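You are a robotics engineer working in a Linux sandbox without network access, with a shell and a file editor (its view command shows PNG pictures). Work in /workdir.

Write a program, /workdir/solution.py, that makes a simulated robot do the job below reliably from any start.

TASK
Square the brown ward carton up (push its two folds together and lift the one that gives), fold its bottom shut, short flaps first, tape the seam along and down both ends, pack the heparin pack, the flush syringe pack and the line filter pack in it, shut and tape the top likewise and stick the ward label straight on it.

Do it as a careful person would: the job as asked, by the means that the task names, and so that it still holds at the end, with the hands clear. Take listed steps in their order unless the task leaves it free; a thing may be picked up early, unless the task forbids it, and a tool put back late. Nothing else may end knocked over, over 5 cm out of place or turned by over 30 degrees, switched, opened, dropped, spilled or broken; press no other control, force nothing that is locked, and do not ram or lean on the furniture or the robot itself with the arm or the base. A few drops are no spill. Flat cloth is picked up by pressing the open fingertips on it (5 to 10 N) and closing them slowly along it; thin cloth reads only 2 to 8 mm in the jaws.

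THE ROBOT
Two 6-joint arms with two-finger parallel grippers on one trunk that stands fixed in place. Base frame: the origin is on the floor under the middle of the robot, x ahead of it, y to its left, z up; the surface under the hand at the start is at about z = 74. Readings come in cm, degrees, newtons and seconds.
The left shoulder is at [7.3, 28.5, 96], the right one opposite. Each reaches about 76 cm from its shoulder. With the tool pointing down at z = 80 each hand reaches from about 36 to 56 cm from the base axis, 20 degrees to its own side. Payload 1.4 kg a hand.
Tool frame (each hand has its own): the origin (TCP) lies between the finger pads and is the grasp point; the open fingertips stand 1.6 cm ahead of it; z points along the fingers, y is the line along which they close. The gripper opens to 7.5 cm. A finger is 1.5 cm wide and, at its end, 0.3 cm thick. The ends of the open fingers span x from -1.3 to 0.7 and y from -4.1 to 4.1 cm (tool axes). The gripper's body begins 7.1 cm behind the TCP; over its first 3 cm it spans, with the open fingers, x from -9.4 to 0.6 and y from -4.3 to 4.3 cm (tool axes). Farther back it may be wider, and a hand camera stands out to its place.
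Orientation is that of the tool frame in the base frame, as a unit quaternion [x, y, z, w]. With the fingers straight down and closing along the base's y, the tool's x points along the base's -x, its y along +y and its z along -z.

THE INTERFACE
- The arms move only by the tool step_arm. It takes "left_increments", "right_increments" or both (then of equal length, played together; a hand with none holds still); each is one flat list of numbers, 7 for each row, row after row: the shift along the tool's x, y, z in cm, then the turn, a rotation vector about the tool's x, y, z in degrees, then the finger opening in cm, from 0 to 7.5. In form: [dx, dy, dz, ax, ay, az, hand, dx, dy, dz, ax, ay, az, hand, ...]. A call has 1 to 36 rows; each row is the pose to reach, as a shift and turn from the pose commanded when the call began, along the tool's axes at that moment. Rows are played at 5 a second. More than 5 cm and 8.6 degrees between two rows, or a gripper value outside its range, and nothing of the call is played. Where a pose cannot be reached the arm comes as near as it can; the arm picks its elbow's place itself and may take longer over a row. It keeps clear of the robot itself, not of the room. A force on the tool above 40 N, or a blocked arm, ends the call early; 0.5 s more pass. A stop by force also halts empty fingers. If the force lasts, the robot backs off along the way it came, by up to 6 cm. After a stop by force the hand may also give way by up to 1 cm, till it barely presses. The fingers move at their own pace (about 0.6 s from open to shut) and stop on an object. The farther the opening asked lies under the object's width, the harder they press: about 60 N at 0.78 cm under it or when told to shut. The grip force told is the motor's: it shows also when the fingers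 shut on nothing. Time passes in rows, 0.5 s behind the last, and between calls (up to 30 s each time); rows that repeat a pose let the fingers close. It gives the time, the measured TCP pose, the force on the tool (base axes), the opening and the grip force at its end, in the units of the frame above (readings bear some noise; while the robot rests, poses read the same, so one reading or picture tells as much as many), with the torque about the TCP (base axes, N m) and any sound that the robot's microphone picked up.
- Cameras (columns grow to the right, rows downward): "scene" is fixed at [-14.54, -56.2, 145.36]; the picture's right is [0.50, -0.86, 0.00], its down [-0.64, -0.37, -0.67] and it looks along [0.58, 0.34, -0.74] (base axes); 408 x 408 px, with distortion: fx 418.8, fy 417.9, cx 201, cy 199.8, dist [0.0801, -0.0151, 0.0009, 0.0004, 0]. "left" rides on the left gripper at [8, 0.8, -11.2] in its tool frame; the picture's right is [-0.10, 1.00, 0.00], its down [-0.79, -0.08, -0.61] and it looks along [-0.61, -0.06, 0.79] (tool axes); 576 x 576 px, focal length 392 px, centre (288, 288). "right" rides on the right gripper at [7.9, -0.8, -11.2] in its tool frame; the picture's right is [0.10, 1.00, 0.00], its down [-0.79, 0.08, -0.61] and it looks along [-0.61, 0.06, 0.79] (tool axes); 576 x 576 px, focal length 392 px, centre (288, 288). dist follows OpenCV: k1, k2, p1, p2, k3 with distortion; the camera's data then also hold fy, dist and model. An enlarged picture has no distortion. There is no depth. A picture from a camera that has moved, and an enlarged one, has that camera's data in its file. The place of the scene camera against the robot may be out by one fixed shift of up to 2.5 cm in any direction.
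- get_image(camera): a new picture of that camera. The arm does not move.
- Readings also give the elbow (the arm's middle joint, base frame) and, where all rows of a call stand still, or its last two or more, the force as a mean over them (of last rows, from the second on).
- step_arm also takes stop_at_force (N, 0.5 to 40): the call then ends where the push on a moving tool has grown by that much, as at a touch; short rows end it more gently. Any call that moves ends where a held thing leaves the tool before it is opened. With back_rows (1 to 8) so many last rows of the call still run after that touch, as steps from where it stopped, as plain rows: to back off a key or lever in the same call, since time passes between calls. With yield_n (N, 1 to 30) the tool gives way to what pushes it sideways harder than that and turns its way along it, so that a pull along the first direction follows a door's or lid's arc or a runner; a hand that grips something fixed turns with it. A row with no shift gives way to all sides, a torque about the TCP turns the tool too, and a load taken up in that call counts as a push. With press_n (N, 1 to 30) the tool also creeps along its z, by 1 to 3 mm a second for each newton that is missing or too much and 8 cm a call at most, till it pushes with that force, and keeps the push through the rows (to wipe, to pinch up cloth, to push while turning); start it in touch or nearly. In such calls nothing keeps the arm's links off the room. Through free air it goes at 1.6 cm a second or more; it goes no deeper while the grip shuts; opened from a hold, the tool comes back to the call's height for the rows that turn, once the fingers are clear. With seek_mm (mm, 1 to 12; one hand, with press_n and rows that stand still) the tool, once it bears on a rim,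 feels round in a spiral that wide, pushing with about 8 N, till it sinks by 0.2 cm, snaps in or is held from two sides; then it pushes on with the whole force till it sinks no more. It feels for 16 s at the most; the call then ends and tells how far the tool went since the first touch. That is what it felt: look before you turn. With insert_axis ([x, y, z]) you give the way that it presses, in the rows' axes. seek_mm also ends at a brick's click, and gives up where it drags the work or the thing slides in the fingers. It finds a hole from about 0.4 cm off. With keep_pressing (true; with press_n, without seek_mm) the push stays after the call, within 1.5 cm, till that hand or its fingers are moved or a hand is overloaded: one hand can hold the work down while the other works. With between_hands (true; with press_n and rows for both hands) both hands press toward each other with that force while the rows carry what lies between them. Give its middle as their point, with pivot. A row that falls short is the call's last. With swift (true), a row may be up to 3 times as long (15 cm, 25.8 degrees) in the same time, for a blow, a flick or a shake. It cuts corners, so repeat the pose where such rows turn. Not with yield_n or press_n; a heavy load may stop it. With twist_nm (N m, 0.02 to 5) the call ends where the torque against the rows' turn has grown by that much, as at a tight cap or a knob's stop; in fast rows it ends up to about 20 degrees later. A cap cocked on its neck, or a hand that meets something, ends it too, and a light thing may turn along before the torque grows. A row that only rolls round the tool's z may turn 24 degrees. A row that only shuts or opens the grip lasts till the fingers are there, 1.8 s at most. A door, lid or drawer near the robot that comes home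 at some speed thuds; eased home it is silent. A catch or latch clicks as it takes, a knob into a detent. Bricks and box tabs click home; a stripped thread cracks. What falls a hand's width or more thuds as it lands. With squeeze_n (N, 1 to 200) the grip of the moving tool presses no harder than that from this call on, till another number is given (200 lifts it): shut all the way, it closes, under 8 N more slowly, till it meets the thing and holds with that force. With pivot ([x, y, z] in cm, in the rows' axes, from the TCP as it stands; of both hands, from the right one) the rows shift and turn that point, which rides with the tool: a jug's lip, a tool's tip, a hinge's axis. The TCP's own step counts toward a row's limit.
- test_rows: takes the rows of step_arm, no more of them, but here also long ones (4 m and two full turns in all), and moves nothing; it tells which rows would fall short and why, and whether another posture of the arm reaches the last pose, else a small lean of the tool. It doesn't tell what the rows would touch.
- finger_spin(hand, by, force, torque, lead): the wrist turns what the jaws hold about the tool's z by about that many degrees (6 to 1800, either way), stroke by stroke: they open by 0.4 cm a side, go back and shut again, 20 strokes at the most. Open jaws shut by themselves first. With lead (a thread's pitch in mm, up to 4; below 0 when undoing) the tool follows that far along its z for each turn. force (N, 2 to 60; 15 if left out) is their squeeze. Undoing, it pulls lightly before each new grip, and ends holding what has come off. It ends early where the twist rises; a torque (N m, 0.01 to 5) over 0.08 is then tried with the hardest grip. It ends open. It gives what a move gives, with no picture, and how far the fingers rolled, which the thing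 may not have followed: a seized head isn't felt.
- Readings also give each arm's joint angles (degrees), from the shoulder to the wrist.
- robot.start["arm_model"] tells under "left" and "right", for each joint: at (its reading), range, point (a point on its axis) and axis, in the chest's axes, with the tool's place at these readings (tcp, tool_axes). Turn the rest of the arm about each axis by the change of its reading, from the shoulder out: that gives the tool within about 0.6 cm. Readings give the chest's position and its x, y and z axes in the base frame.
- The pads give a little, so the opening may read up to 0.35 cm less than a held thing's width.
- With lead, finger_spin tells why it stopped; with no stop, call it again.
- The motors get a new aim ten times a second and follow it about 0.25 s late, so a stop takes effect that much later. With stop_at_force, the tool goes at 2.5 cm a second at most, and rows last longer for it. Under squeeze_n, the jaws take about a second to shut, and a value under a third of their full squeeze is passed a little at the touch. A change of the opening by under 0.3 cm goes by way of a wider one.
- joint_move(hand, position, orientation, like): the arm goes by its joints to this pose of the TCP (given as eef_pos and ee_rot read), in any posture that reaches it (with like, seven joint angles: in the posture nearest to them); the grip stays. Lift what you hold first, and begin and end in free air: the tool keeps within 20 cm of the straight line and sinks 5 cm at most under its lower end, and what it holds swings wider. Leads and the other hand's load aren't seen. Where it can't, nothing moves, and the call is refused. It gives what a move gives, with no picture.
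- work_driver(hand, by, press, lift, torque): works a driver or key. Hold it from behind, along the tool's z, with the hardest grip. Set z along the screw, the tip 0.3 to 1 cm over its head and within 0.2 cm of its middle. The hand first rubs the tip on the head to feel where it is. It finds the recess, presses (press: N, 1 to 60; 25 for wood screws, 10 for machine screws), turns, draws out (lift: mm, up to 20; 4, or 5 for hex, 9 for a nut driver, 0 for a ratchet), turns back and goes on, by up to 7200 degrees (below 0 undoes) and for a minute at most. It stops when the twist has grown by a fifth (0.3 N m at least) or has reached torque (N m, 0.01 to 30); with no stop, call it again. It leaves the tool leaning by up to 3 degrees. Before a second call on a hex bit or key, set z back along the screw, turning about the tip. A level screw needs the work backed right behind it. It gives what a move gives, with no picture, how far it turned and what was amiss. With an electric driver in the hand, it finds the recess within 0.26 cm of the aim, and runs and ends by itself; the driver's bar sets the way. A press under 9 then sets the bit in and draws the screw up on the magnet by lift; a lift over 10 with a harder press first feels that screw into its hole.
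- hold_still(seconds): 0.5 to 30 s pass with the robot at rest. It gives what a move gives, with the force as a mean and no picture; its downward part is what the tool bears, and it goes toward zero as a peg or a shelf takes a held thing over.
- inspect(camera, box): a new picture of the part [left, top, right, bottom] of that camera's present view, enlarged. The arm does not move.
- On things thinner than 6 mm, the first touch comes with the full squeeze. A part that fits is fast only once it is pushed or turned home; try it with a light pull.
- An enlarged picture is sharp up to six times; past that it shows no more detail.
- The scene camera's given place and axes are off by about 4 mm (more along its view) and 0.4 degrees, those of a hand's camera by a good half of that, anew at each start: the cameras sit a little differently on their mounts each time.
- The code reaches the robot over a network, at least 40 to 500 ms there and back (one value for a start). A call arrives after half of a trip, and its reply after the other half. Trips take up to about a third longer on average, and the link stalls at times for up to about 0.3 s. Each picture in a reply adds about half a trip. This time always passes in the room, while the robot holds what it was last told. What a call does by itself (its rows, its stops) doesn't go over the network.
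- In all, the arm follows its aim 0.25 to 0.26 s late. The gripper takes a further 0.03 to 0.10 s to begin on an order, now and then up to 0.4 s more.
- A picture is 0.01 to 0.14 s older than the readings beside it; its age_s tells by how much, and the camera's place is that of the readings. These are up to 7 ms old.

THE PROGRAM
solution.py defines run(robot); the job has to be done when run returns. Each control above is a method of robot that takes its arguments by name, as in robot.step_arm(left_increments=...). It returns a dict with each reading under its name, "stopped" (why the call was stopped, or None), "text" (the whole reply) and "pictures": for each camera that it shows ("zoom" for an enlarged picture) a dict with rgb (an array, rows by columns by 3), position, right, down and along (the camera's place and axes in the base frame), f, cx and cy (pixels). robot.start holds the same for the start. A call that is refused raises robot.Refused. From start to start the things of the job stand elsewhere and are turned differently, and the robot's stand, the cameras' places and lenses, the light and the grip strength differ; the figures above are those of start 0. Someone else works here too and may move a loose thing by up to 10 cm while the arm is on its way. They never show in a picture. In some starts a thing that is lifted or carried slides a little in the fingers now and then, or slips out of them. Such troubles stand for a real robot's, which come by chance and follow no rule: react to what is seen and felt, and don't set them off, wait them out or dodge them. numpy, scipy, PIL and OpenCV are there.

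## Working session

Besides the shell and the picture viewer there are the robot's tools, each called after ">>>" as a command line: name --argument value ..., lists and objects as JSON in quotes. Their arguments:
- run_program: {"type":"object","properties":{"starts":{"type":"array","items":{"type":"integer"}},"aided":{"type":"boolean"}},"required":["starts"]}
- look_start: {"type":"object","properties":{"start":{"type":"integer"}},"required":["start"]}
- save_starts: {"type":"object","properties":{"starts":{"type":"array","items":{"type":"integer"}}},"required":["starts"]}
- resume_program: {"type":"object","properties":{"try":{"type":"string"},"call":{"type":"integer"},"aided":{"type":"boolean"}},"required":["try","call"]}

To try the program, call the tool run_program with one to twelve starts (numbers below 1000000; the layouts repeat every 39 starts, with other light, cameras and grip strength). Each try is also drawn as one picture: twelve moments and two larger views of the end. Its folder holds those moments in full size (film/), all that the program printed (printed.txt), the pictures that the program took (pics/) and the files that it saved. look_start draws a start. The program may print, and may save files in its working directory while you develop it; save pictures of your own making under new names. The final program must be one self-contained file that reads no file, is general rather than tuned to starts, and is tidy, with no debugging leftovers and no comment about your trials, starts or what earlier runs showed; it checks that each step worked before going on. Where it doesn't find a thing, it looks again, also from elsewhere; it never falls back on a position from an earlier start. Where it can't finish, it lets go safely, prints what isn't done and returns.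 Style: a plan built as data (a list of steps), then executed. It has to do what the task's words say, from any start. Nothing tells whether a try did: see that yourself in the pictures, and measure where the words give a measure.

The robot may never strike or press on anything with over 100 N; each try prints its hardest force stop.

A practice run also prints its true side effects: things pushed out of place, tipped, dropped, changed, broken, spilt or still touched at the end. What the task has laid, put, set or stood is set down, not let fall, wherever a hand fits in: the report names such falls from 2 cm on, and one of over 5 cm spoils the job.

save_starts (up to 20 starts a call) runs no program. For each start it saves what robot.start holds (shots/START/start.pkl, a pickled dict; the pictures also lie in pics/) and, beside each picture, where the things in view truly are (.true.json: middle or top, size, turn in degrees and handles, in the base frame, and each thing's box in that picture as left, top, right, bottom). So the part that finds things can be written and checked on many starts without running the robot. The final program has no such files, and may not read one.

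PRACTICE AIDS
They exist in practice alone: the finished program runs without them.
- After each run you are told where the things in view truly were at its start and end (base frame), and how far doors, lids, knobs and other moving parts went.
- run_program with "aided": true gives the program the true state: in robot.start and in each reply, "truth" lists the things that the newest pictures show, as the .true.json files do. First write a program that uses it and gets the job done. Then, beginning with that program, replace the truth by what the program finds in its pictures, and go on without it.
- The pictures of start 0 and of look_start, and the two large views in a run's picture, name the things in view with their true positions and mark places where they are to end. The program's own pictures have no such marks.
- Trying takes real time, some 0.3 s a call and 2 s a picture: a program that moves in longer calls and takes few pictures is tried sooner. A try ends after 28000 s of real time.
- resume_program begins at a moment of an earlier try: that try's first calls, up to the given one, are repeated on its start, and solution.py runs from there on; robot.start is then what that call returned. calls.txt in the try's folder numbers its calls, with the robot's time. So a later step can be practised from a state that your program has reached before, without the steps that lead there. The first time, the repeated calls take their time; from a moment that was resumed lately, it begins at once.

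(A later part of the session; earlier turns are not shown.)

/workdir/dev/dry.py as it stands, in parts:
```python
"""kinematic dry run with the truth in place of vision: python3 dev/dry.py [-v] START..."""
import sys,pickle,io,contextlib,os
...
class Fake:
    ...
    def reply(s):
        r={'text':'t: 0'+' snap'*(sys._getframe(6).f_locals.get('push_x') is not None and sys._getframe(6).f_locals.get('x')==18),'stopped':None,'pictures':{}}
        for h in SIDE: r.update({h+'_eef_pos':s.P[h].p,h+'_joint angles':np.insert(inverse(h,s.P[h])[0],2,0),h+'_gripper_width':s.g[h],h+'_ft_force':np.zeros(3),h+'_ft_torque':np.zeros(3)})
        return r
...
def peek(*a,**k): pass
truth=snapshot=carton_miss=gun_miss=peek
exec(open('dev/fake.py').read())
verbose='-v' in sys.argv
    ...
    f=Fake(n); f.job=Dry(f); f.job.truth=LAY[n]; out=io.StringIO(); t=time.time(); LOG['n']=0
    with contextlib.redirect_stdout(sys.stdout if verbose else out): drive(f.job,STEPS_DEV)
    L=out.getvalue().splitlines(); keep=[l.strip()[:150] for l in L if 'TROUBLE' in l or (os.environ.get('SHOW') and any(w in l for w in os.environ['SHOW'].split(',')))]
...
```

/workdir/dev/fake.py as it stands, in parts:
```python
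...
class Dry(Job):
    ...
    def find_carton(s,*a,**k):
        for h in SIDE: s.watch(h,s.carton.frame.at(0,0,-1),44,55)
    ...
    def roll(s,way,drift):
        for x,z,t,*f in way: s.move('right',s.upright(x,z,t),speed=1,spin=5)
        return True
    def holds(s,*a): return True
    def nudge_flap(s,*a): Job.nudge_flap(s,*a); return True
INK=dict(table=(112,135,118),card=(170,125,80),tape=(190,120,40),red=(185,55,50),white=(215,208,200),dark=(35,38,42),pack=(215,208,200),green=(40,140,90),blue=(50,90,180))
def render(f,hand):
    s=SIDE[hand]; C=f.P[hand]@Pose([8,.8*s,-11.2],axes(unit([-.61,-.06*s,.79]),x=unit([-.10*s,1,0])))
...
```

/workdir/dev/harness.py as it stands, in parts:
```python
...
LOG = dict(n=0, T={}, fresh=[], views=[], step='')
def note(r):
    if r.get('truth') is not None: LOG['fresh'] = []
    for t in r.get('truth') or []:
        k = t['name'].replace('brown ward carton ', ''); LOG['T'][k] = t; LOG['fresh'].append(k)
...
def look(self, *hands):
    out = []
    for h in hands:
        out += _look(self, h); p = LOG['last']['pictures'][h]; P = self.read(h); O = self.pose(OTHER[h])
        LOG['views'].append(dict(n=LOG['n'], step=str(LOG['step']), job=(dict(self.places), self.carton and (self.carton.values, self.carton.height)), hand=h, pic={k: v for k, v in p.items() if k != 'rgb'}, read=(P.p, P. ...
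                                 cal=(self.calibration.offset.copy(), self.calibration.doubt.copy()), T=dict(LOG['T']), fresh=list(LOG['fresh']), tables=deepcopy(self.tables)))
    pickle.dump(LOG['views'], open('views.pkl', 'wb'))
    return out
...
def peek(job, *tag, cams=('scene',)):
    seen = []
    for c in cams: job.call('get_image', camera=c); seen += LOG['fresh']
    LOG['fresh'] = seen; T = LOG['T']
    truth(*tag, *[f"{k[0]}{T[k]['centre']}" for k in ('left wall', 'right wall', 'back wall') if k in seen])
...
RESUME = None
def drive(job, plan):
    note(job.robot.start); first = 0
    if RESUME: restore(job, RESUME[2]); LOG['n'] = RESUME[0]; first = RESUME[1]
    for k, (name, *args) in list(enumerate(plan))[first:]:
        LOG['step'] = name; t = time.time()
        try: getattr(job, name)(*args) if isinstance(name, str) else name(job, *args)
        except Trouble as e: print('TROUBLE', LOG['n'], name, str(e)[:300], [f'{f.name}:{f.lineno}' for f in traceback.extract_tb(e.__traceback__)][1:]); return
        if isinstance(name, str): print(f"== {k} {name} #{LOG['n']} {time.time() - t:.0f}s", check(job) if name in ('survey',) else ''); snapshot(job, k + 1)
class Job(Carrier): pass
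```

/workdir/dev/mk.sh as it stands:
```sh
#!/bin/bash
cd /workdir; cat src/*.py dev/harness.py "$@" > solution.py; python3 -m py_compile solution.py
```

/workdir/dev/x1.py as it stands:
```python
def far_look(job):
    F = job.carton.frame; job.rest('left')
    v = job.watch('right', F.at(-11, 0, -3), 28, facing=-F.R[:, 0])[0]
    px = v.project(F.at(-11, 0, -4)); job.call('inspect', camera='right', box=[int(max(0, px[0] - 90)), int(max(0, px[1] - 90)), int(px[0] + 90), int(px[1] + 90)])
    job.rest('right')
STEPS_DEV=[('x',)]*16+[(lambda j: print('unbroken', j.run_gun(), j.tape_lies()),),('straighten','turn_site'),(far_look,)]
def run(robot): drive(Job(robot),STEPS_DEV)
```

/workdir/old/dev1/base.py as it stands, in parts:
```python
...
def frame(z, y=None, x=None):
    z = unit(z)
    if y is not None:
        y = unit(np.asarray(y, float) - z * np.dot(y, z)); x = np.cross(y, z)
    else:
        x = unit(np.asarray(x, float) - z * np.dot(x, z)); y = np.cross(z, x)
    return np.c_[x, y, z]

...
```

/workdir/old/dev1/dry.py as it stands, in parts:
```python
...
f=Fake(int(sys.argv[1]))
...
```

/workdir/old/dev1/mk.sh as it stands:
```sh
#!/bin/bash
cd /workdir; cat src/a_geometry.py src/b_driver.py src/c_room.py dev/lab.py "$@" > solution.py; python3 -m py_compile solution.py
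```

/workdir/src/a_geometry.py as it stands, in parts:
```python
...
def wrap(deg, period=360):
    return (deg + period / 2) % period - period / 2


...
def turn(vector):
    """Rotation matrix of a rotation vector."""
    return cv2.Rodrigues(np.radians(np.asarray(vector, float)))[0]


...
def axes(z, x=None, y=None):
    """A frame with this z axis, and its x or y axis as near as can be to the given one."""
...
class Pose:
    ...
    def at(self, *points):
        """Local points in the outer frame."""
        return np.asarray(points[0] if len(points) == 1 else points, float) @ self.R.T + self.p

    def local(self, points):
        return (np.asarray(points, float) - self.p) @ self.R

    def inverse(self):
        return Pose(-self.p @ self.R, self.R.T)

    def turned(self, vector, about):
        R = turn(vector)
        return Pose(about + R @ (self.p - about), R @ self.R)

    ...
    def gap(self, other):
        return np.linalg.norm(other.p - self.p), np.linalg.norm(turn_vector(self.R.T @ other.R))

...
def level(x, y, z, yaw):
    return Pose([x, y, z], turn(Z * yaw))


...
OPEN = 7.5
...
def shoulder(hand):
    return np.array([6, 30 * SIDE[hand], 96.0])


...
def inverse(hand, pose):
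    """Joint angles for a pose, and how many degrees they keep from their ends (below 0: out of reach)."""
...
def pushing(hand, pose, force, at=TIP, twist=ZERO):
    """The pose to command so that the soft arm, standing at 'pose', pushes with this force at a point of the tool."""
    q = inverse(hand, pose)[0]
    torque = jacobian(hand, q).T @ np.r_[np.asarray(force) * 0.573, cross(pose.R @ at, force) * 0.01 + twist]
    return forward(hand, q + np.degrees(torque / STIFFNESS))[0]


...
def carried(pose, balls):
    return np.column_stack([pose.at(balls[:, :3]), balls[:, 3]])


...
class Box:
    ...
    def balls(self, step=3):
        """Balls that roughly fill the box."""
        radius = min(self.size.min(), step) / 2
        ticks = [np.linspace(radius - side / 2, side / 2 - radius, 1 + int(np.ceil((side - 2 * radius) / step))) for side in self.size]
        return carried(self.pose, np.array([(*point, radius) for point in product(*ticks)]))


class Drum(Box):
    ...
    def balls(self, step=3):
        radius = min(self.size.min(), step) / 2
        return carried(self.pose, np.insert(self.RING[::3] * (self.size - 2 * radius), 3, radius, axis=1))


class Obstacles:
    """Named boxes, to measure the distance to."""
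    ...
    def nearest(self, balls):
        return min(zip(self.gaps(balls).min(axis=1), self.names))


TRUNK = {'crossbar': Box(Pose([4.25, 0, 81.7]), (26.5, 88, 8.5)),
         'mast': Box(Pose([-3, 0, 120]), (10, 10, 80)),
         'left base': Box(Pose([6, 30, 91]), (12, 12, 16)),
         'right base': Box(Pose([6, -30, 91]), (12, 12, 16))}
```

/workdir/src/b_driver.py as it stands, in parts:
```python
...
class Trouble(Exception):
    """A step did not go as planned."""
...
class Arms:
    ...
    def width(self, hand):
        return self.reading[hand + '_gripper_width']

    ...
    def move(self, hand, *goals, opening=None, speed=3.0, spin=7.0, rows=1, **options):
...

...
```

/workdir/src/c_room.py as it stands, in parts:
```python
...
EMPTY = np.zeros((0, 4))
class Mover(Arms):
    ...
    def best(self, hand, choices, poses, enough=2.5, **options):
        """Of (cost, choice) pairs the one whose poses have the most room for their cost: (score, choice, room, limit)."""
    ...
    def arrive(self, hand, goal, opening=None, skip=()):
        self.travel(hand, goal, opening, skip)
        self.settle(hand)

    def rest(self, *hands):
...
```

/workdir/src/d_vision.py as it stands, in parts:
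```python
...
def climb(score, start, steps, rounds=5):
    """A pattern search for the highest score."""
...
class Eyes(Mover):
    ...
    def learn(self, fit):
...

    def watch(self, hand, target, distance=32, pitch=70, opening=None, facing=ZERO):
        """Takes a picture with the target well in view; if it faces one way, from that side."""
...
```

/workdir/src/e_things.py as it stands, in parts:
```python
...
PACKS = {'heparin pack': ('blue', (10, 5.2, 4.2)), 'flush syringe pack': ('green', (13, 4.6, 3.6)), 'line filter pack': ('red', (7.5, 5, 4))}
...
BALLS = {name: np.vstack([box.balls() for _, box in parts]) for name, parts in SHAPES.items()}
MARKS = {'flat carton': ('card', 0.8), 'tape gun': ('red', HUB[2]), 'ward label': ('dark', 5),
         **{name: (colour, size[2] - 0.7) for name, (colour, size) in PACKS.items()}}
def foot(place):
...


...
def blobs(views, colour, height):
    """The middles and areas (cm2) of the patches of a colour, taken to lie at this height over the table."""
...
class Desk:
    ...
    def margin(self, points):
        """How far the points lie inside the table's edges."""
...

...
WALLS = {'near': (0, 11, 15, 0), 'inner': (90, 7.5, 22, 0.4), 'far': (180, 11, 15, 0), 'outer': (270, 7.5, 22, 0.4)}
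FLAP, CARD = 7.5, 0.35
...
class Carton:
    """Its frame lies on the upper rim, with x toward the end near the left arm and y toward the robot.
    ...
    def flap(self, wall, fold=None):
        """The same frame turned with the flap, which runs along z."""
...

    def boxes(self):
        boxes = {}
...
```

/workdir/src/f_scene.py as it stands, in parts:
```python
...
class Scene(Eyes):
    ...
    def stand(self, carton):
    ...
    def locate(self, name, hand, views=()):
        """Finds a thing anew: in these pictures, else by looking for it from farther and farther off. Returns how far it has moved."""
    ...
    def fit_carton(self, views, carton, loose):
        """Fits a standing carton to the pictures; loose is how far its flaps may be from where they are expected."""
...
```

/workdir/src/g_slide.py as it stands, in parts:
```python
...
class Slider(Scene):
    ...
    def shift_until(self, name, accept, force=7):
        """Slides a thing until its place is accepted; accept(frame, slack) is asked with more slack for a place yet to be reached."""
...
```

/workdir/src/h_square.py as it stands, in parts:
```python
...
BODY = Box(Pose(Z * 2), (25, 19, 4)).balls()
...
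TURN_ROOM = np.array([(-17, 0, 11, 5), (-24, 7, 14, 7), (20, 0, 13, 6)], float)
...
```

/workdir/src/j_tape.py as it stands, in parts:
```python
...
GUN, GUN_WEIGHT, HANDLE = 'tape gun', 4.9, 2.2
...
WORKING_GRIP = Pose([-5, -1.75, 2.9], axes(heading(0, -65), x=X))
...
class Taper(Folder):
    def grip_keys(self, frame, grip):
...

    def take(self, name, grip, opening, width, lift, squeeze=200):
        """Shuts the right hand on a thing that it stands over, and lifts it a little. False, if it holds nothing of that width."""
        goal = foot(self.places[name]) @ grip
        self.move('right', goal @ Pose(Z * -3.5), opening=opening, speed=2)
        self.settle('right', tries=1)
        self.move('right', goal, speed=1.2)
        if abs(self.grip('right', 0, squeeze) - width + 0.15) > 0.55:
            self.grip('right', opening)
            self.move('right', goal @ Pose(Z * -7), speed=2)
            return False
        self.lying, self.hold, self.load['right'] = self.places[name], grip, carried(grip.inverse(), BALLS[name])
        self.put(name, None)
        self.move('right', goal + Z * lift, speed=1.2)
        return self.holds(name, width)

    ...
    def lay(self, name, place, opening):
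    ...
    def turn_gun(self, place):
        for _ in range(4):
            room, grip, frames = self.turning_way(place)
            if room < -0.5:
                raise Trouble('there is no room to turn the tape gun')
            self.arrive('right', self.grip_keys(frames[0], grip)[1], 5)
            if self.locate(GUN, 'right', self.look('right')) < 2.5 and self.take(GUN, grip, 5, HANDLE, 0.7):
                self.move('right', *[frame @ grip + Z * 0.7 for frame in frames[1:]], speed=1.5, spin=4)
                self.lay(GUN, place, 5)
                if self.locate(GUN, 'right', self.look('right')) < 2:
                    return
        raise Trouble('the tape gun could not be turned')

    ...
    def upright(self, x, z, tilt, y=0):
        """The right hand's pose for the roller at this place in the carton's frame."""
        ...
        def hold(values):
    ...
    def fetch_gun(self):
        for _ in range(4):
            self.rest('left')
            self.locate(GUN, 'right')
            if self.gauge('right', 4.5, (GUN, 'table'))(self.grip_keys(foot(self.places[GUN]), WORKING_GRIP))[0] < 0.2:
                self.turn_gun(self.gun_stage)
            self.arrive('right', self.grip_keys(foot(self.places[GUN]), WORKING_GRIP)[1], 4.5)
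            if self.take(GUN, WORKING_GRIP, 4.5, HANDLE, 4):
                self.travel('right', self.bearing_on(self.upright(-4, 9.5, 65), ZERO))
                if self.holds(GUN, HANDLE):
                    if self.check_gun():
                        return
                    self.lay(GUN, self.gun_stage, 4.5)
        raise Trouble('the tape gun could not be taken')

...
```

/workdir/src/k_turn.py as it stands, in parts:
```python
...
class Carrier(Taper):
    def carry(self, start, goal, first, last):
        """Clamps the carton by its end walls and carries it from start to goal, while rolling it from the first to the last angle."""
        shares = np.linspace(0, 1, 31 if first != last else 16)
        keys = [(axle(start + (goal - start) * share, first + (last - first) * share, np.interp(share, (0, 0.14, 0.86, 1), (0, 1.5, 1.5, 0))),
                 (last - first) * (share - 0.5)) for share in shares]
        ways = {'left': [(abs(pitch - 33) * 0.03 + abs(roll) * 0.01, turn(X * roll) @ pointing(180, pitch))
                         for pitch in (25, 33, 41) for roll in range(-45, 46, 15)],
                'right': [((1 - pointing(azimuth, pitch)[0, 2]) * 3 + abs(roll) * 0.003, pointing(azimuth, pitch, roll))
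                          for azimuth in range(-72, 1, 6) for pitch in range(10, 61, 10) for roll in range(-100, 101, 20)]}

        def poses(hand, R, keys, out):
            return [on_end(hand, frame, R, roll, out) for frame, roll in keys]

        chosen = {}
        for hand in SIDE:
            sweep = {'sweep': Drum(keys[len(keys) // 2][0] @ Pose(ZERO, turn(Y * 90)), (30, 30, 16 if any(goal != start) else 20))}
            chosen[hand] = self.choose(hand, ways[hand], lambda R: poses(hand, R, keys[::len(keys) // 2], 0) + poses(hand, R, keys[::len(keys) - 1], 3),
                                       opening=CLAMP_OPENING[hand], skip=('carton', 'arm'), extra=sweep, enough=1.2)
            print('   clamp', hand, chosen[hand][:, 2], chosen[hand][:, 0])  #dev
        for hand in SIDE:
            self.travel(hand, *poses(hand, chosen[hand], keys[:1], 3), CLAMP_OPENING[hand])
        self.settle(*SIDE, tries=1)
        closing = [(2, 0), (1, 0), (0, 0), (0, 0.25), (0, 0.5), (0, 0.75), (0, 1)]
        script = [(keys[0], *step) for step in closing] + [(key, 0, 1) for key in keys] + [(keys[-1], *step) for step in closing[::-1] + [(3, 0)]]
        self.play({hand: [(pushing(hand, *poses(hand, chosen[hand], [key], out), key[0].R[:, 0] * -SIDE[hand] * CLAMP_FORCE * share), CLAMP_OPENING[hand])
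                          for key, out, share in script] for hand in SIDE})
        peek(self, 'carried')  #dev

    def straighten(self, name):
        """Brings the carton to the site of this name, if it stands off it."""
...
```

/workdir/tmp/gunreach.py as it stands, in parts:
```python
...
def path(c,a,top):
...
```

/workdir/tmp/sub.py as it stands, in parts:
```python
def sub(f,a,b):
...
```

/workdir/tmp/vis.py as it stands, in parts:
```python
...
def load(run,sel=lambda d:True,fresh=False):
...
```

```bash
cd /workdir; ls old/dev1 tmp | head -120; cat old/dev1/l2.py; cat tmp/env.py; cat tmp/sub.py
```

```text
old/dev1:
base.py
build.sh
dry.py
e1.py
e2.py
e3.py
e4.py
e5.py
e6.py
e7.py
e8.py
e9.py
f1.py
f2.py
f3.py
f4.py
f5.py
f6.py
f7.py
f8.py
flip.py
fold.py
fold2.py
fold3.py
g1.py
g2.py
g3.py
gun.py
kin.py
kin0.py
l1.py
l2.py
lab.py
mk.sh
p1.py
p2.py
p3.py
s1.py
s2.py
s3.py
s4.py
t1.py
t2.py
t3.py
t4.py
twist.py
v1.py
v2.py

tmp:
a.txt
b.txt
box.py
cal1.pkl
cal1.py
cal2.pkl
cal2.py
cal3.py
cal4.pkl
cal4.py
cal5.py
cal6.py
crop.py
cv1.py
draw.py
e1.py
env.py
g13.py
gunreach.py
hold.py
last.sh
lay.pkl
lay.py
lay2.py
m.png
m2.png
m3.png
map1.py
mont.py
p.sh
plan.py
pre.py
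probe.pkl
probe.py
r1.py
rect.py
rect2.py
res.py
self.py
shots.pkl
sub.py
sv1.py
sv2.py
sv3.py
t.py
t2.py
t3.py
t4.py
top.py
tw.py
vis.py
def trial(b):
    t=b.T['ward label']; L=level(*t['centre'],t['yaw']); b.things=others(b); b.things.pop('ward label')
    def st(tag,size=22):
        look(b,'right'); szoom(b,b.pose('right').p+L.R[:,1]*3,size); t=b.T['ward label']; print('#',b.n,tag,b.pose('right').p,t['centre'],t['yaw'],t['tilt'],t['size'],b.force('right'),b.width('right'))
    P=Pose(L.at(2.7,-4.9,.3),pointing(8,20,-90)); print(inverse('right',P))
    d=heading(8)
    b.travel('right',P-d*5,3); b.settle('right',P-d*5); st('before')
    b.move('right',b.command['right']+d*5,speed=1); b.settle('right',P,tries=1); st('at')
    b.grip('right',0); st('shut')
    b.move('right',b.command['right']+(Z*2-L.R[:,1]*.5),speed=.5); st('lift')
    b.move('right',b.command['right']+(Z*3-L.R[:,1]*2),speed=.5); st('lift2')
    b.move('right',b.command['right']+(Z*2-L.R[:,1]*6-d*4),speed=1); st('free')
    at,u,v=b.flat()
    Q=Pose([52,-28,84],pointing(-5,20,-90)); b.move('right',Q+Z*6,Q,speed=2); st('over')
    Q=Pose([55,-28,80],pointing(-5,25,-90)); b.move('right',Q,speed=1); st('low')
    b.move('right',Q-Z*3.3,speed=.5); st('down')
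    b.move('right',b.command['right']+Z*.3,opening=1,rows=3); b.move('right',b.command['right']-d*4,speed=.5); st('out')
    b.move('right',b.command['right']+(Z*6-d*3),speed=1); st('away')
import sys,pickle,os
os.chdir('/workdir')
import glob as _g
exec(''.join(open(f).read() for f in sorted(_g.glob('src/*.py'))))
np.set_printoptions(precision=2, suppress=True, linewidth=190)
def sub(f,a,b):
    f='/workdir/'+f; s=open(f).read(); assert a in s,(f,a); open(f,'w').write(s.replace(a,b,1))
def between(f,a,z,b):
    f='/workdir/'+f; s=open(f).read(); i=s.index(a); j=s.index(z,i) if z else len(s); open(f,'w').write(s[:i]+b+s[j:])
```

```bash
cd /workdir; mkdir -p tmp/dry; cat > tmp/e1.py <<'EOF'
from sub import *
sub('dev/fake.py',"""s.move('right',s.upright(x,z,t),speed=1,spin=5)
        return True""","""s.move('right',s.upright(x,z,t),speed=1,spin=5)
        return ['rip']
    def tape_lies(s):
        s.find_carton(); s.watch('left', s.carton.frame.at(9, 0, -2), 28, facing=s.carton.frame.R[:, 0]); return True
    def see_carton(s,*a,**k): return 0
    def lies_packed(s,*a,**k): return True""")
sub('dev/dry.py',"""'t: 0'+' snap'*(sys._getframe(6).f_locals.get('push_x') is not None and sys._getframe(6).f_locals.get('x')==18)""","'t: 0'")
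sub('dev/dry.py',"""truth=snapshot=carton_miss=gun_miss=peek""","""truth=carton_miss=gun_miss=peek
def snapshot(job,k): pickle.dump(({a:b for a,b in job.__dict__.items() if a!='robot'},job.robot.P,job.robot.g),open(f'tmp/dry/{n}_{k}.pkl','wb'))
FROM,TO=int(os.environ.get('FROM',0)),int(os.environ.get('TO',99))""")
sub('dev/dry.py',"""    with contextlib.redirect_stdout(sys.stdout if verbose else out): drive(f.job,STEPS_DEV)""","""    if FROM:
        if not os.path.exists(f'tmp/dry/{n}_{FROM}.pkl'): print(n,'no state'); continue
        d,f.P,f.g=pickle.load(open(f'tmp/dry/{n}_{FROM}.pkl','rb')); f.job.__dict__.update(d)
    with contextlib.redirect_stdout(sys.stdout if verbose else out): drive(f.job,STEPS_DEV[:TO],FROM)""")
sub('dev/harness.py',"""def drive(job, plan):
    note(job.robot.start); first = 0""","""def drive(job, plan, first=0):
    note(job.robot.start)""")
EOF
PYTHONPATH=tmp python3 tmp/e1.py
cat > dev/r1.py <<'EOF'
STEPS_DEV=[('survey',),('make_room',),('take_flap',),('square',),('stage_gun',),('fold_short_flaps',149),('fold_long_flaps',),('tape',),('straighten','turn_site'),('turn_over',),
 ]
def run(robot): drive(Job(robot),STEPS_DEV)
EOF
dev/mk.sh dev/r1.py; (SHOW=stage,sites python3 dev/dry.py 2 4 7 8 11 13 18 23 24 > tmp/a.txt 2>&1 &  SHOW=stage,sites python3 dev/dry.py 26 27 28 29 30 33 34 35 36 > tmp/b.txt 2>&1; wait); cat tmp/a.txt tmp/b.txt | cut -c1-520; python3 -c "
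import pickle
L=pickle.load(open('/workdir/tmp/lay.pkl','rb')); print(sorted(L))"; ls shots | tr '\n' ' '
```

```text
2 [ 41. -24. 124.] 191 2 27s 1 sites [ 41. -24. 124.] [ 42.5 -24.  108. ] 0.0 0.2 0.2|stage [ 10. -52. -35.] [ 10. -52. -35.] [ 18. -56. -25.]|== 4 stage_gun #49 3s run_gun:1875 r arm -1.1
4 [ 38. -18. 124.] 197 5 30s 2 sites [ 38. -18. 124.] [ 39.5 -21.   90. ] 0.7 1.2 1.4|stage [ 13. -50. -58.] [ 13. -53. -58.] [ 17. -51.  -8.]|== 4 stage_gun #56 5s take:1707 r crossbar -1.7|turn_gun:1752 r crossbar -1.7|run_gun:1875 r arm -0.0
7 [ 41. -24. 124.] 193 2 29s 3 sites [ 41. -24. 124.] [ 41. -24. 102.] 0.3 0.6 0.6|stage [  6. -60. -23.] [  6. -60. -23.] [  6. -60. -23.]|== 4 stage_gun #51 3s run_gun:1875 r arm -1.1
8 [ 39.5 -22.5 124. ] 201 2 32s 3 sites [ 39.5 -22.5 124. ] [ 39.5 -24.   96. ] 0.4 0.8 0.8|stage [  6. -49. -35.] [  6. -50. -35.] [ 18. -56. -25.]|== 4 stage_gun #60 8s square:1508 l reach -0.1|take:1707 r crossbar -1.7|turn_gun:1752 r crossbar -1.2|run_gun:1875 r arm -1.1
11 [ 41. -24. 124.] 196 2 32s 2 sites [ 41. -24. 124.] [ 42.5 -24.  108. ] 0.0 0.2 0.2|stage [ 12. -50. -50.] [ 12. -51. -50.] [ 20. -53. -10.]|== 4 stage_gun #55 8s take:1707 r crossbar -1.7|turn_gun:1752 r crossbar -1.7|run_gun:1875 r arm -1.0
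13 [ 38.  -16.5 124. ] 52 0 34s 3 sites [ 38.  -16.5 124. ] [ 39.5 -18.   96. ] 0.8 0.8 3.9|TROUBLE 52 stage_gun there is no place to lay the tape gun ready ['stage_gun:1776'] 
18 [ 41. -24. 124.] 181 2 25s 1 sites [ 41. -24. 124.] [ 42.5 -25.5 108. ] 0.0 0.2 0.2|stage [ 10. -59. -35.] [ 10. -59. -35.] [ 10. -59. -35.]|== 4 stage_gun #40 3s run_gun:1875 r arm -1.1
23 [ 41. -24. 124.] 195 2 25s 2 sites [ 41. -24. 124.] [ 41. -24.  96.] 0.2 0.6 0.6|stage [  7. -53. -29.] [  7. -53. -29.] [ 11. -51.  -9.]|== 4 stage_gun #54 3s run_gun:1875 r arm -1.0
24 [ 41. -24. 124.] 192 2 24s 1 sites [ 41. -24. 124.] [ 42.5 -22.5 108. ] 0.0 0.2 0.2|stage [ 10. -51. -16.] [ 10. -51. -16.] [ 12. -53. -16.]|== 4 stage_gun #50 3s run_gun:1875 r arm -1.1
26 [ 41. -24. 124.] 185 2 26s 0 sites [ 41. -24. 124.] [ 42.5 -24.  108. ] 0.0 0.2 0.2|stage [ 16. -51. -22.] [ 16. -51. -22.] [ 22. -53. -12.]|== 4 stage_gun #43 3s run_gun:1875 r arm -1.1
27 [ 41. -24. 124.] 184 2 27s 0 sites [ 41. -24. 124.] [ 42.5 -25.5 108. ] 0.0 0.2 0.2|stage [ 22. -59. -48.] [ 22. -59. -48.] [ 24. -55.  -8.]|== 4 stage_gun #43 3s run_gun:1875 r arm -1.1
28 [ 39.5 -24.  124. ] 197 2 27s 2 sites [ 39.5 -24.  124. ] [ 39.5 -24.   96. ] 0.2 0.8 0.8|stage [ 11. -54. -28.] [ 11. -54. -28.] [ 15. -54. -18.]|== 4 stage_gun #55 4s run_gun:1875 r arm -0.9
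29 [ 41. -24. 124.] 188 2 25s 2 sites [ 41. -24. 124.] [ 42.5 -24.  108. ] 0.2 0.3 0.3|stage [ 10. -59. -35.] [ 10. -59. -35.] [ 10. -59. -35.]|== 4 stage_gun #46 3s run_gun:1875 r arm -1.1
30 [ 39.5 -18.  124. ] 190 4 33s 1 sites [ 39.5 -18.  124. ] [ 41. -21.  96.] 0.6 0.9 0.9|stage [ 10. -50. -38.] [ 10. -50. -38.] [ 22. -46.  22.]|== 4 stage_gun #49 8s take:1707 r crossbar -1.7|turn_gun:1752 r crossbar -1.0
33 [ 39.5 -21.  124. ] 186 3 28s 1 sites [ 39.5 -21.  124. ] [ 41. -21.  96.] 0.3 0.8 0.8|stage [ 17. -57. -45.] [ 17. -57. -45.] [ 19. -53. -15.]|== 4 stage_gun #49 3s|TROUBLE 189 turn_over no room for the left hand (heparin pack 0) ['turn_over:1976', 'carry:1947', 'choose:531'] roll:25 r arm -0.3|roll:25 r arm -0.1|roll:25 r arm -0.4
34 [ 41. -24. 124.] 185 2 28s 0 sites [ 41. -24. 124.] [ 42.5 -24.  108. ] 0.0 0.2 0.2|stage [ 23. -51. -19.] [ 23. -51. -19.] [ 27. -49.   1.]|== 4 stage_gun #43 4s run_gun:1875 r arm -1.1
35 [ 39.5 -22.5 124. ] 198 2 24s 2 sites [ 39.5 -22.5 124. ] [ 42.5 -19.5 102. ] 0.2 0.9 0.9|stage [  3. -55. -27.] [  3. -55. -27.] [  5. -57. -27.]|== 4 stage_gun #56 3s run_gun:1875 r arm -1.1
36 [ 41. -24. 124.] 192 2 28s 3 sites [ 41. -24. 124.] [ 42.5 -24.  108. ] 0.3 0.4 0.4|stage [  2. -59. -35.] [  2. -59. -35.] [  2. -59. -35.]|== 4 stage_gun #50 3s run_gun:1875 r arm -1.1
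[0, 1, 2, 3, 4, 5, 6, 7, 8, 9, 10, 11, 12, 13, 14, 15, 16, 17, 18, 19, 20, 21, 22, 23, 24, 25, 26, 27, 28, 29, 30, 31, 32, 33, 34, 35, 36, 37, 38]
0 1 10 11 12 13 14 15 16 17 18 19 2 20 21 22 23 24 25 26 27 28 29 3 30 31 32 33 34 35 36 37 38 4 5 6 7 8 9 
```

```bash
cd /workdir; cat > src/l_pack.py <<'EOF'


# ---------------------------------------------------------------- packing

FLOOR, PACK_SQUEEZE = 0.75, 25
# Where each pack is to lie in the carton's frame, and which way along its x the hand's camera then stands out.
BERTHS = {'heparin pack': (5, 3.1, -1), 'flush syringe pack': (-0.8, -3.1, 1), 'line filter pack': (-5, 3.1, 1)}
PACK_GRIPS = [(abs(lean - 12) * 0.02 + abs(cant) * 0.025, (end, lean, cant)) for end in (1, -1) for lean in (0, 12, 24, 34) for cant in range(-18, 19, 9)]


def pack_grip(name, end, lean, cant):
    """A grip toward one end of a pack, with the hand leaning toward its camera and canted sideways."""
    return Pose([2.1 * end, 0, PACKS[name][1][2] - 1.1], turn(Z * 90 * (1 - end)) @ turn(X * cant) @ turn(Y * lean) @ axes(-Z, x=X))


class Packer(Carrier):
    def choose_pack_site(self):
        """The carton is drawn in toward the right arm, which can then reach down into it, and the packs find room behind it."""
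        fixed = Obstacles({**TRUNK, **self.things}, ('carton',))

        def cost(place):
            body = carried(foot(place), BODY)
            room = min(fixed.nearest(np.vstack([body, carried(foot(place), TURN_ROOM)]))[0], self.desk.margin(body[:, :3]).min() + 2)
            left, right = np.hypot(*(foot(place).at(X * 11) - shoulder('left'))[:2]), np.hypot(*(foot(place).p - shoulder('right'))[:2])
            return max(0, 1 - room) * 2 + max(0, left - 58) * 0.8 + abs(right - 30.5) * 0.3 + abs(place[2] - 100) * 0.05

        self.pack_site = min((self.turn_site + shift for shift in product(range(-10, 3), range(-8, 5), (-12, -6, 0, 6))), key=cost)
        print('   pack site', self.pack_site, round(cost(self.pack_site), 1))  #dev

    def best_grip(self, name, frame):
        return self.best('right', PACK_GRIPS, lambda choice: self.grip_keys(frame, pack_grip(name, *choice)),
                         opening=OPEN, skip=(name, 'table', 'arm'), enough=1.5)[1:3]

    def fetch_pack(self, name):
        for _ in range(6):
            self.shift_until(name, lambda frame, slack: self.best_grip(name, frame)[1] > 0.5 + 0.7 * slack)
            self.rest('left')
            (end, lean, cant), _ = self.best_grip(name, foot(self.places[name]))
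            grip = pack_grip(name, end, lean, cant)
            print('   grip', name, self.places[name], end, lean, cant, round(_, 1))  #dev
            if self.hover(name, grip, OPEN) and self.take(name, grip, OPEN, PACKS[name][1][1], 5, PACK_SQUEEZE):
                self.hold = pack_grip(name, 1, lean, 0)
                self.load['right'] = carried(self.hold.inverse(), BALLS[name])
                return
        raise Trouble('the %s could not be taken' % name)

    def way_in(self, name):
        """Poses from above the flaps down to the pack's berth, each shifted and leaned so as to keep off the carton."""
        (x, y, facing), frame = BERTHS[name], self.carton.frame
        berth = frame @ level(x, y, FLOOR + 0.4 - self.carton.height, 90 * (1 - facing))
        edges = {wall: Box(self.carton.flap(wall) @ Pose(Z * (FLAP - 0.5)), (1.2, WALLS[wall][2], 1)) for wall in WALLS}
        obstacles, opening = Obstacles({**self.carton.boxes(), **edges}), PACKS[name][1][1] + 1.2

        def eased(pose, freedom):
            def moved(values):
                return pose.turned(frame.R @ [*values[2:], 0], pose.p) + frame.R @ [*values[:2], 0]

            def score(values):
                gaps = obstacles.gaps(self.balls('right', moved(values), opening)).min(axis=1)
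                gaps = np.append(gaps, inverse('right', moved(values))[1] / 5)
                return -(np.maximum(0, 1.6 - gaps) ** 2).sum() - ((values / freedom) ** 2).sum()
            return moved(climb(score, np.zeros(4), (0.4, 0.4, 2, 2), 3)[1])

        way = [eased(berth @ pack_grip(name, 1, 12, 12 * facing * np.sign(y)), np.array([0.6, 0.6, 4, 4]))]
        while carried(way[0], self.load['right'])[:, 2].min() < frame.p[2] + FLAP + 3.5:
            way.insert(0, eased(way[0] + Z * 1.8, np.array([1.2, 1.2, 5, 5])))
        print('   way in', *[(*frame.local(p.p).round(1), round(obstacles.nearest(self.balls('right', p, opening))[0], 1), round(inverse('right', p)[1])) for p in way[::-1][:-1:2]], frame.local(way[0].p), way[0].R[:, 2] @ frame.R)  #dev
        return way

    def see_carton(self):
        """Fits the carton to what both hands see, with the right one where it stands. Returns how far it was from the expected place."""
        before, fit = self.carton.values, self.fit_carton(self.look('right') + self.watch('left', self.carton.frame.at(0, 0, -1), 44, 55), self.carton, 2)
        if fit.count > 50 and fit.match > 0.7:
            self.learn(fit)
            self.stand(Carton(fit.values, self.carton.height))
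        else:
            self.find_carton()
        return np.linalg.norm((self.carton.values - before)[:3] / (1, 1, 5))

    def lower(self, name):
        """Takes the pack down into the carton step by step and lets it go there. False, if the hand was held up on the way."""
        way = self.way_in(name)
        self.arrive('right', way[0])
        for k, pose in enumerate(way):
            self.move('right', pose, speed=1)
            print(' ', self.carton.frame.R.T @ (self.pose('right').p - pose.p), end='')  #dev
            if self.pose('right').p[2] > pose.p[2] + 0.9:
                break
        down = k == len(way) - 1
        if down:
            self.move('right', pushing('right', way[-1] - Z * 0.4, -Z * 5), rows=3)
            peek(self, 'lowered', self.pose('right').p - way[-1].p, self.width('right'), cams=('right',))  #dev
            self.move('right', way[-1], opening=self.width('right') + 1.2, rows=4)
            self.load['right'] = EMPTY
        self.move('right', *way[k::-1], speed=2)
        return down

    def lies_packed(self, name):
        views = self.look('right')
        colour, height = MARKS[name]
        print('   packed', [(self.carton.frame.local(spot).round(1), round(area, 1)) for spot, area in blobs(views, colour, height + FLOOR)[:3]], {k: (self.carton.frame.local(t['centre']).round(1), round(wrap(t['yaw'] - self.carton.frame.yaw, 180)), t['tilt']) for k, t in LOG['T'].items() if k == name})  #dev
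        return True

    def pack(self, name):
        self.straighten('pack_site')
        self.fetch_pack(name)
        for _ in range(4):
            self.arrive('right', self.way_in(name)[0])
            if self.see_carton() < 2 and self.lower(name):
                break
        self.lies_packed(name)
EOF
cat > tmp/e1.py <<'EOF'
from sub import *
sub('dev/harness.py','class Job(Carrier)','class Job(Packer)')
sub('src/j_tape.py','''    def take(self, name, grip, opening, width, lift, squeeze=200):
        """Shuts the right hand on a thing that it stands over, and lifts it a little. False, if it holds nothing of that width."""
        goal = foot(self.places[name]) @ grip
''','''    def hover(self, name, grip, opening):
        """Brings the right hand before a grip and looks at the thing from there. False, if it has been moved."""
        self.arrive('right', self.grip_keys(foot(self.places[name]), grip)[1], opening)
        return self.locate(name, 'right', self.look('right')) < 2.5

    def take(self, name, grip, opening, width, lift, squeeze=200):
        """Shuts the right hand on a thing and lifts it a little. False, if it holds nothing of that width."""
        goal = foot(self.places[name]) @ grip
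        if max(np.divide(self.command['right'].gap(goal @ Pose(Z * -7)), (3, 20))) > 1:
            self.arrive('right', goal @ Pose(Z * -7), opening)
''')
sub('src/j_tape.py','''            self.arrive('right', self.grip_keys(frames[0], grip)[1], 5)
            if self.locate(GUN, 'right', self.look('right')) < 2.5 and self.take''','''            if self.hover(GUN, grip, 5) and self.take''')
sub('src/j_tape.py','''            self.arrive('right', self.grip_keys(foot(self.places[GUN]), WORKING_GRIP)[1], 4.5)
''','')
EOF
PYTHONPATH=tmp python3 tmp/e1.py
cat > dev/r1.py <<'EOF'
STEPS_DEV=[('survey',),('make_room',),('take_flap',),('square',),('stage_gun',),('fold_short_flaps',149),('fold_long_flaps',),('tape',),('straighten','turn_site'),('turn_over',),
 ('choose_pack_site',),*[('pack',n) for n in PACKS],('straighten','turn_site'),('fold_short_flaps',145),('fold_long_flaps',),('tape',)]
def run(robot): drive(Job(robot),STEPS_DEV)
EOF
dev/mk.sh dev/r1.py; FROM=10 TO=15 python3 dev/dry.py -v 2 | sed 's/np.float64//g' | grep -v '^  \[' | cut -c1-330
```

```text
   pack site [ 36.5 -30.  102. ] 0.1
== 10 choose_pack_site #0 1s 
   clamp left [-0.84  0.   -0.54] [ 0.54 -0.   -0.84]
   clamp right [ 0.75 -0.43 -0.5 ] [-0.24  0.53 -0.81]
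   grip heparin pack [48.9  7.8 30. ] -1 24 0 2.9
   way in ((2.5), (2.6), (-6.6), (0.1), 23) ((2.6), (2.0), (-3.0), (-0.1), 23) ((0.8), (1.6), (0.6), (1.2), 23) ((0.7), (1.5), (4.2), (1.7), 15) ((0.7), (1.5), (7.8), (1.6), 8) ((0.7), (1.7), (11.4), (2.3), 5) [ 0.7   1.8  15.05] [ 0.08  0.05 -1.  ]
   way in ((2.5), (2.6), (-6.6), (0.1), 23) ((2.6), (2.0), (-3.0), (-0.1), 23) ((0.8), (1.6), (0.6), (1.2), 23) ((0.7), (1.5), (4.2), (1.7), 15) ((0.7), (1.5), (7.8), (1.6), 8) ((0.7), (1.7), (11.4), (2.3), 5) [ 0.7   1.8  15.05] [ 0.08  0.05 -1.  ]
   slide flush syringe pack left [65.5 -4.2] [64.  -1.2] 0 room 2.0
   grip flush syringe pack [64.  -1.2 54. ] -1 34 18 1.4
   way in ((2.0), (-2.7), (-7.2), (-0.2), 37) ((1.8), (-2.2), (-3.6), (-0.4), 38) ((2.9), (-2.0), (0.0), (0.8), 36) ((2.9), (-1.8), (3.6), (1.7), 36) ((2.9), (-1.8), (7.2), (1.6), 36) ((2.9), (-1.8), (10.8), (1.9), 35) [ 2.9  -1.8  14.45] [-0.26 -0.25 -0.93]
   way in ((2.0), (-2.7), (-7.2), (-0.2), 37) ((1.8), (-2.2), (-3.6), (-0.4), 38) ((2.9), (-2.0), (0.0), (0.8), 36) ((2.9), (-1.8), (3.6), (1.7), 36) ((2.9), (-1.8), (7.2), (1.6), 36) ((2.9), (-1.8), (10.8), (1.9), 35) [ 2.9  -1.8  14.45] [-0.26 -0.25 -0.93]
   grip line filter pack [ 64.4 -23.5 -12. ] -1 24 0 2.5
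   way in ((-2.5), (2.6), (-6.8), (0.1), 44) ((-2.9), (2.0), (-3.2), (-0.1), 34) ((-1.0), (1.7), (0.4), (1.0), 27) ((-0.8), (1.5), (4.0), (1.8), 19) ((-0.8), (1.5), (7.6), (1.7), 12) ((-0.8), (1.6), (11.2), (2.5), 6) [-0.8   1.8  14.85] [-0.18  0.09 -0.98]
   way in ((-2.5), (2.6), (-6.8), (0.1), 44) ((-2.9), (2.0), (-3.2), (-0.1), 34) ((-1.0), (1.7), (0.4), (1.0), 27) ((-0.8), (1.5), (4.0), (1.8), 19) ((-0.8), (1.5), (7.6), (1.7), 12) ((-0.8), (1.6), (11.2), (2.5), 6) [-0.8   1.8  14.85] [-0.18  0.09 -0.98]
   clamp left [-0.84  0.   -0.54] [ 0.54 -0.   -0.84]
   clamp right [ 0.75 -0.43 -0.5 ] [-0.24  0.53 -0.81]
== 14 straighten #84 2s 
2 [ 41. -24. 124.] 84 0 11s 0  lower:2068 r table -0.2|lower:2074 r table -1.0|lower:2076 r table -0.8
```

```bash
cd /workdir; cat > tmp/e1.py <<'EOF'
from sub import *
sub('src/l_pack.py',"""{'heparin pack': (5, 3.1, -1), 'flush syringe pack': (-0.8, -3.1, 1), 'line filter pack': (-5, 3.1, 1)}""","""{'heparin pack': (4.9, 3.1, -1), 'flush syringe pack': (-3.6, -3.3, 1), 'line filter pack': (-5, 3.2, 1)}""")
sub('src/l_pack.py',"PACKS[name][1][1] + 1.2\n","PACKS[name][1][1] + 0.5\n")
sub('src/l_pack.py',"pack_grip(name, 1, 12, 12 * facing * np.sign(y)), np.array([0.6, 0.6, 4, 4]))]","pack_grip(name, 1, 6 * abs(x) - 18, 12 * facing * np.sign(y)), np.array([0.4, 0.25, 4, 4]))]")
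sub('src/l_pack.py',"np.array([1.2, 1.2, 5, 5])","np.array([1.2, 1.2, 6, 8])")
sub('src/l_pack.py',"""        print('   way in', *[(*frame.local(p.p).round(1), round(obstacles.nearest(self.balls('right', p, opening))[0], 1), round(inverse('right', p)[1])) for p in way[::-1][:-1:2]], frame.local(way[0].p), way[0].R[:, 2] @ frame.R)  #dev
""","""        if 'again' not in LOG: print('   way in', *[f"{frame.local(p.p).round(1)}{(p.R[:, 2] @ frame.R * 57).round()[:2]}{obstacles.nearest(self.balls('right', p, opening))[0]:.1f}" for p in way[::-1][:7]], frame.local(way[0].p), round(inverse('right', way[0])[1]))  #dev
""")
sub('src/l_pack.py',"""            self.arrive('right', self.way_in(name)[0])
            if self.see_carton() < 2 and self.lower(name):
                break
""","""            self.arrive('right', self.way_in(name)[0])
            LOG['again'] = 1  #dev
            if self.see_carton() < 2 and self.lower(name):
                break
        LOG.pop('again')  #dev
""")
EOF
PYTHONPATH=tmp python3 tmp/e1.py; dev/mk.sh dev/r1.py; FROM=10 TO=14 python3 dev/dry.py -v 2 | sed 's/np.float64//g' | grep  'way in' | cut -c1-330;  (FROM=10 TO=15 SHOW=site,grip,slide python3 dev/dry.py 4 7 8 11 18 23 24 > tmp/a.txt 2>&1 &  FROM=10 TO=15 SHOW=site,grip,slide python3 dev/dry.py 26 27 28 29 30 34 35 36 > tmp/b.txt 2>&1; wait); cat tmp/a.txt tmp/b.txt | sed 's/lower:[0-9]* r table -[0-9.]*|*//g; s/ syringe pack//g; s/ pack//g; s/line //g' | cut -c1-520
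```

```text
   way in [ 2.6  3.  -6.6][12. 14.]0.2 [ 2.7  2.5 -4.8][15. 16.]-0.2 [ 2.6  2.3 -3. ][11. 16.]-0.1 [ 0.9  2.2 -1.2][ 4. 14.]0.5 [0.5 2.  0.6][ 7. 14.]1.3 [0.4 1.9 2.4][ 7. 15.]1.5 [0.4 1.9 4.2][ 7. 15.]1.7 [ 0.4   2.1  15.05] 5
   way in [-1.4 -3.2 -7.2][ -4. -14.]0.5 [-0.7 -2.6 -5.4][  2. -14.]0.3 [ 0.4 -2.4 -3.6][  7. -14.]0.7 [ 1.  -2.3 -1.8][  5. -13.]1.1 [ 1.1 -2.2  0. ][  4. -14.]1.5 [ 1.1 -2.   1.8][  4. -14.]1.5 [ 1.1 -1.9  3.6][  4. -14.]1.6 [ 1.1  -1.9  16.25] 20
   way in [-2.7  3.1 -6.8][-12.  14.]0.2 [-2.9  2.6 -5. ][-16.  15.]-0.1 [-3.3  2.5 -3.2][-16.  16.]0.0 [-1.5  2.3 -1.4][-5. 14.]0.2 [-0.9  2.1  0.4][-8. 14.]1.0 [-0.8  1.9  2.2][-9. 14.]1.5 [-0.8  1.9  4. ][-9. 14.]1.8 [-0.8   2.1  14.85] 6
4 [ 38. -18. 124.] 77 1 10s 0 site [ 34.5 -19.   96. ] 0.2|== 10 choose_pack_site #0 0s|grip heparin [ 41.7   6.1 -56. ] 1 12 0 2.9|grip flush [57.6  3.6 30. ] -1 34 18 1.6|grip filter [ 61.  -12.5 -48. ] -1 12 -18 3.4 
7 [ 41. -24. 124.] 82 5 10s 1 site [ 36. -25. 102.] 0.1|== 10 choose_pack_site #0 0s|grip heparin [ 60.5 -10.8 -15. ] -1 24 0 3.1|slide flush right [53.9 -2.6] [55.4 -2.6] 0 room 3.4|grip flush [  55.4   -2.6 -130. ] 1 24 -18 1.7|grip filter [  44.8   -2.3 -125. ] 1 0 18 2.3 grip:414 r filter 0 -0.2
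8 [ 39.5 -22.5 124. ] 77 4 9s 0 site [ 35.5 -22.  102. ] 0.1|== 10 choose_pack_site #0 0s|grip heparin [  41.2    4.8 -132. ] 1 12 0 3.1|grip flush [ 60.5   5.6 -21. ] -1 34 -18 1.6|grip filter [ 58.5 -20.9 -11. ] -1 12 9 0.6 
11 [ 41. -24. 124.] 77 0 9s 0 site [ 36.5 -30.  102. ] 0.1|== 10 choose_pack_site #0 0s|grip heparin [  54.4    8.2 -111. ] 1 34 0 3.0|grip flush [56.8 -5.3 44. ] -1 12 18 2.6|grip filter [  63.5  -13.2 -103. ] 1 12 18 2.3 
18 [ 41. -24. 124.] 77 0 10s 0 site [ 36.5 -30.5 102. ] 0.1|== 10 choose_pack_site #0 0s|grip heparin [ 64.8  -7.3 -40. ] -1 34 -18 2.5|grip flush [  49.9   -2.9 -133. ] 1 12 0 2.6|grip filter [ 57.3 -18.1  83. ] -1 12 9 1.9 
23 [ 41. -24. 124.] 77 0 9s 0 site [ 36. -25. 102.] 0.1|== 10 choose_pack_site #0 0s|grip heparin [45.6  5.2 19. ] -1 12 0 2.9|grip flush [  57.5   -2.6 -153. ] 1 24 9 1.6|grip filter [ 61.9 -27.8 -49. ] -1 12 -9 3.4 
24 [ 41. -24. 124.] 0 0 2s 0 site [ 36.5 -30.5 102. ] 0.1|== 10 choose_pack_site #0 1s|TROUBLE 0 no room for the right hand (sweep) ['pack:2088', 'straighten:1971', 'carry:1952', 'choose:531'] 
26 [ 41. -24. 124.] 85 0 10s 1 site [ 36.5 -30.  102. ] 0.1|== 10 choose_pack_site #0 0s|grip heparin [56.4  9.6 -4. ] -1 34 -18 2.9|slide flush left [66.   2.4] [64.5  0.9] 0 room 3.7|grip flush [64.5  0.9 68. ] -1 34 18 1.6|grip filter [ 52.4  -2.7 129. ] 1 12 -9 3.4 
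27 [ 41. -24. 124.] 77 0 10s 0 site [ 36.5 -30.5 102. ] 0.1|== 10 choose_pack_site #0 0s|grip heparin [ 48.9  -6.4 -54. ] 1 12 0 2.5|grip flush [  58.8  -11.5 -139. ] 1 12 9 1.0|grip filter [  62.5  -18.8 -136. ] 1 24 0 2.9 
28 [ 39.5 -24.  124. ] 77 1 9s 0 site [ 36.5 -29.  102. ] 0.1|== 10 choose_pack_site #0 0s|grip heparin [61.1  2.1 62. ] -1 34 9 2.7|grip flush [ 58.1 -17.5  29. ] -1 12 -9 0.5|grip filter [ 48.   -1.9 132. ] 1 12 0 3.0 
29 [ 41. -24. 124.] 82 3 12s 1 site [ 36.5 -30.  102. ] 0.1|== 10 choose_pack_site #0 0s|grip heparin [ 42.3  -1.1 130. ] 1 12 0 3.2|grip flush [ 59.7  -6.7 -74. ] 1 12 18 3.8|slide filter right [ 60.1 -24.3] [ 57.1 -16.8] 0 room 4.0|grip filter [ 57.1 -16.8   6. ] -1 12 18 1.2 
30 [ 39.5 -18.  124. ] 85 3 17s 1 site [ 34. -18. 102.] 0.1|== 10 choose_pack_site #0 1s|grip heparin [54.4  7.4 43. ] -1 24 18 0.8|grip flush [  58.3   -2.9 -141. ] 1 24 0 0.8|slide filter left [68.   5.7] [59.  -0.3] 0 room 3.6|grip filter [ 59.   -0.3 -51. ] -1 24 -18 1.7 take:1714 r reach -0.3|
34 [ 41. -24. 124.] 84 1 12s 1 site [ 36.5 -27.  102. ] 0.1|== 10 choose_pack_site #0 0s|slide heparin left [64.1  7.2] [61.1  4.2] 0 room 3.8|grip heparin [ 61.1   4.2 -20. ] -1 34 -18 2.3|grip flush [ 47.1   2.1 133. ] 1 12 -9 3.1|grip filter [63.5 -7.9 84. ] -1 24 18 1.2 
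35 [ 39.5 -22.5 124. ] 83 10 10s 1 site [ 35.5 -22.5 102. ] 0.1|== 10 choose_pack_site #0 0s|grip heparin [38.3  1.8 74. ] -1 0 18 2.0|slide flush left [58.3 -6.4] [53.8 -4.9] 0 room 2.1|grip flush [53.8 -4.9 56. ] -1 12 0 1.3|grip filter [ 48.8   9.5 -11. ] -1 34 0 2.8 hover:1697 r arm -1.0|take:1705 r arm -0.9|grip:414 r heparin 0 -0.2|hover:1697 r arm -0.4|
36 [ 41. -24. 124.] 75 3 9s 0 site [ 36.5 -30.  102. ] 0.1|== 10 choose_pack_site #0 1s|grip heparin [ 33.8  -4.  110. ] 1 0 0 1.6|grip flush [ 54.1  -4.  167. ] 1 12 -9 3.2|grip filter [ 62.4 -33.6 -69. ] -1 12 -9 1.5 
```

```bash
cd /workdir; cat > dev/resume.sh <<'EOF'
#!/bin/bash
# usage: resume.sh RUNDIR STEPINDEX devfile [INDEX in devfile]; builds solution.py that goes on with that step
cd /workdir; F=$(ls $1/state_*_$2.pkl); N=$(basename $F | cut -d_ -f2); N=$((10#$N))
echo "RESUME=($N,${4:-$2},'$(base64 -w0 $F)')" > tmp/res.py; dev/mk.sh $3 tmp/res.py; echo "call $N"
EOF
cat > tmp/e1.py <<'EOF'
from sub import *
sub('src/k_turn.py',"(30, 30, 16 if any(goal != start) else 20))","(30, 30, max(2, 20 - np.linalg.norm((goal - start) * [1.2, 1.2, 0.3]))))")
EOF
PYTHONPATH=tmp python3 tmp/e1.py; dev/mk.sh dev/r1.py;  FROM=10 TO=15 python3 dev/dry.py 24 | cut -c1-200; sed 's/,(.straighten.,.turn_site.),(.fold_short_flaps.,145).*$/]/' dev/r1.py > dev/x1.py; cat dev/x1.py; dev/resume.sh runs/074_start22 12 dev/x1.py 10; cat tmp/last.sh
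```

```text
24 [ 41. -24. 124.] 77 1 9s 0  lower:2074 r table -0.2|lower:2076 r table -0.0
STEPS_DEV=[('survey',),('make_room',),('take_flap',),('square',),('stage_gun',),('fold_short_flaps',149),('fold_long_flaps',),('tape',),('straighten','turn_site'),('turn_over',),
 ('choose_pack_site',),*[('pack',n) for n in PACKS]]
def run(robot): drive(Job(robot),STEPS_DEV)
call 276
#!/bin/bash
# usage: last.sh cols size pattern...   montage of the newest run's pictures
cd /workdir; R=$(ls -d runs/* | sort -V | tail -1); c=$1; s=$2; shift 2; F=""
for p in "$@"; do F="$F $(ls $R/pics/$p.png 2>/dev/null | grep -v /000_)"; done
python3 tmp/mont.py tmp/m.png $c $s $F
```

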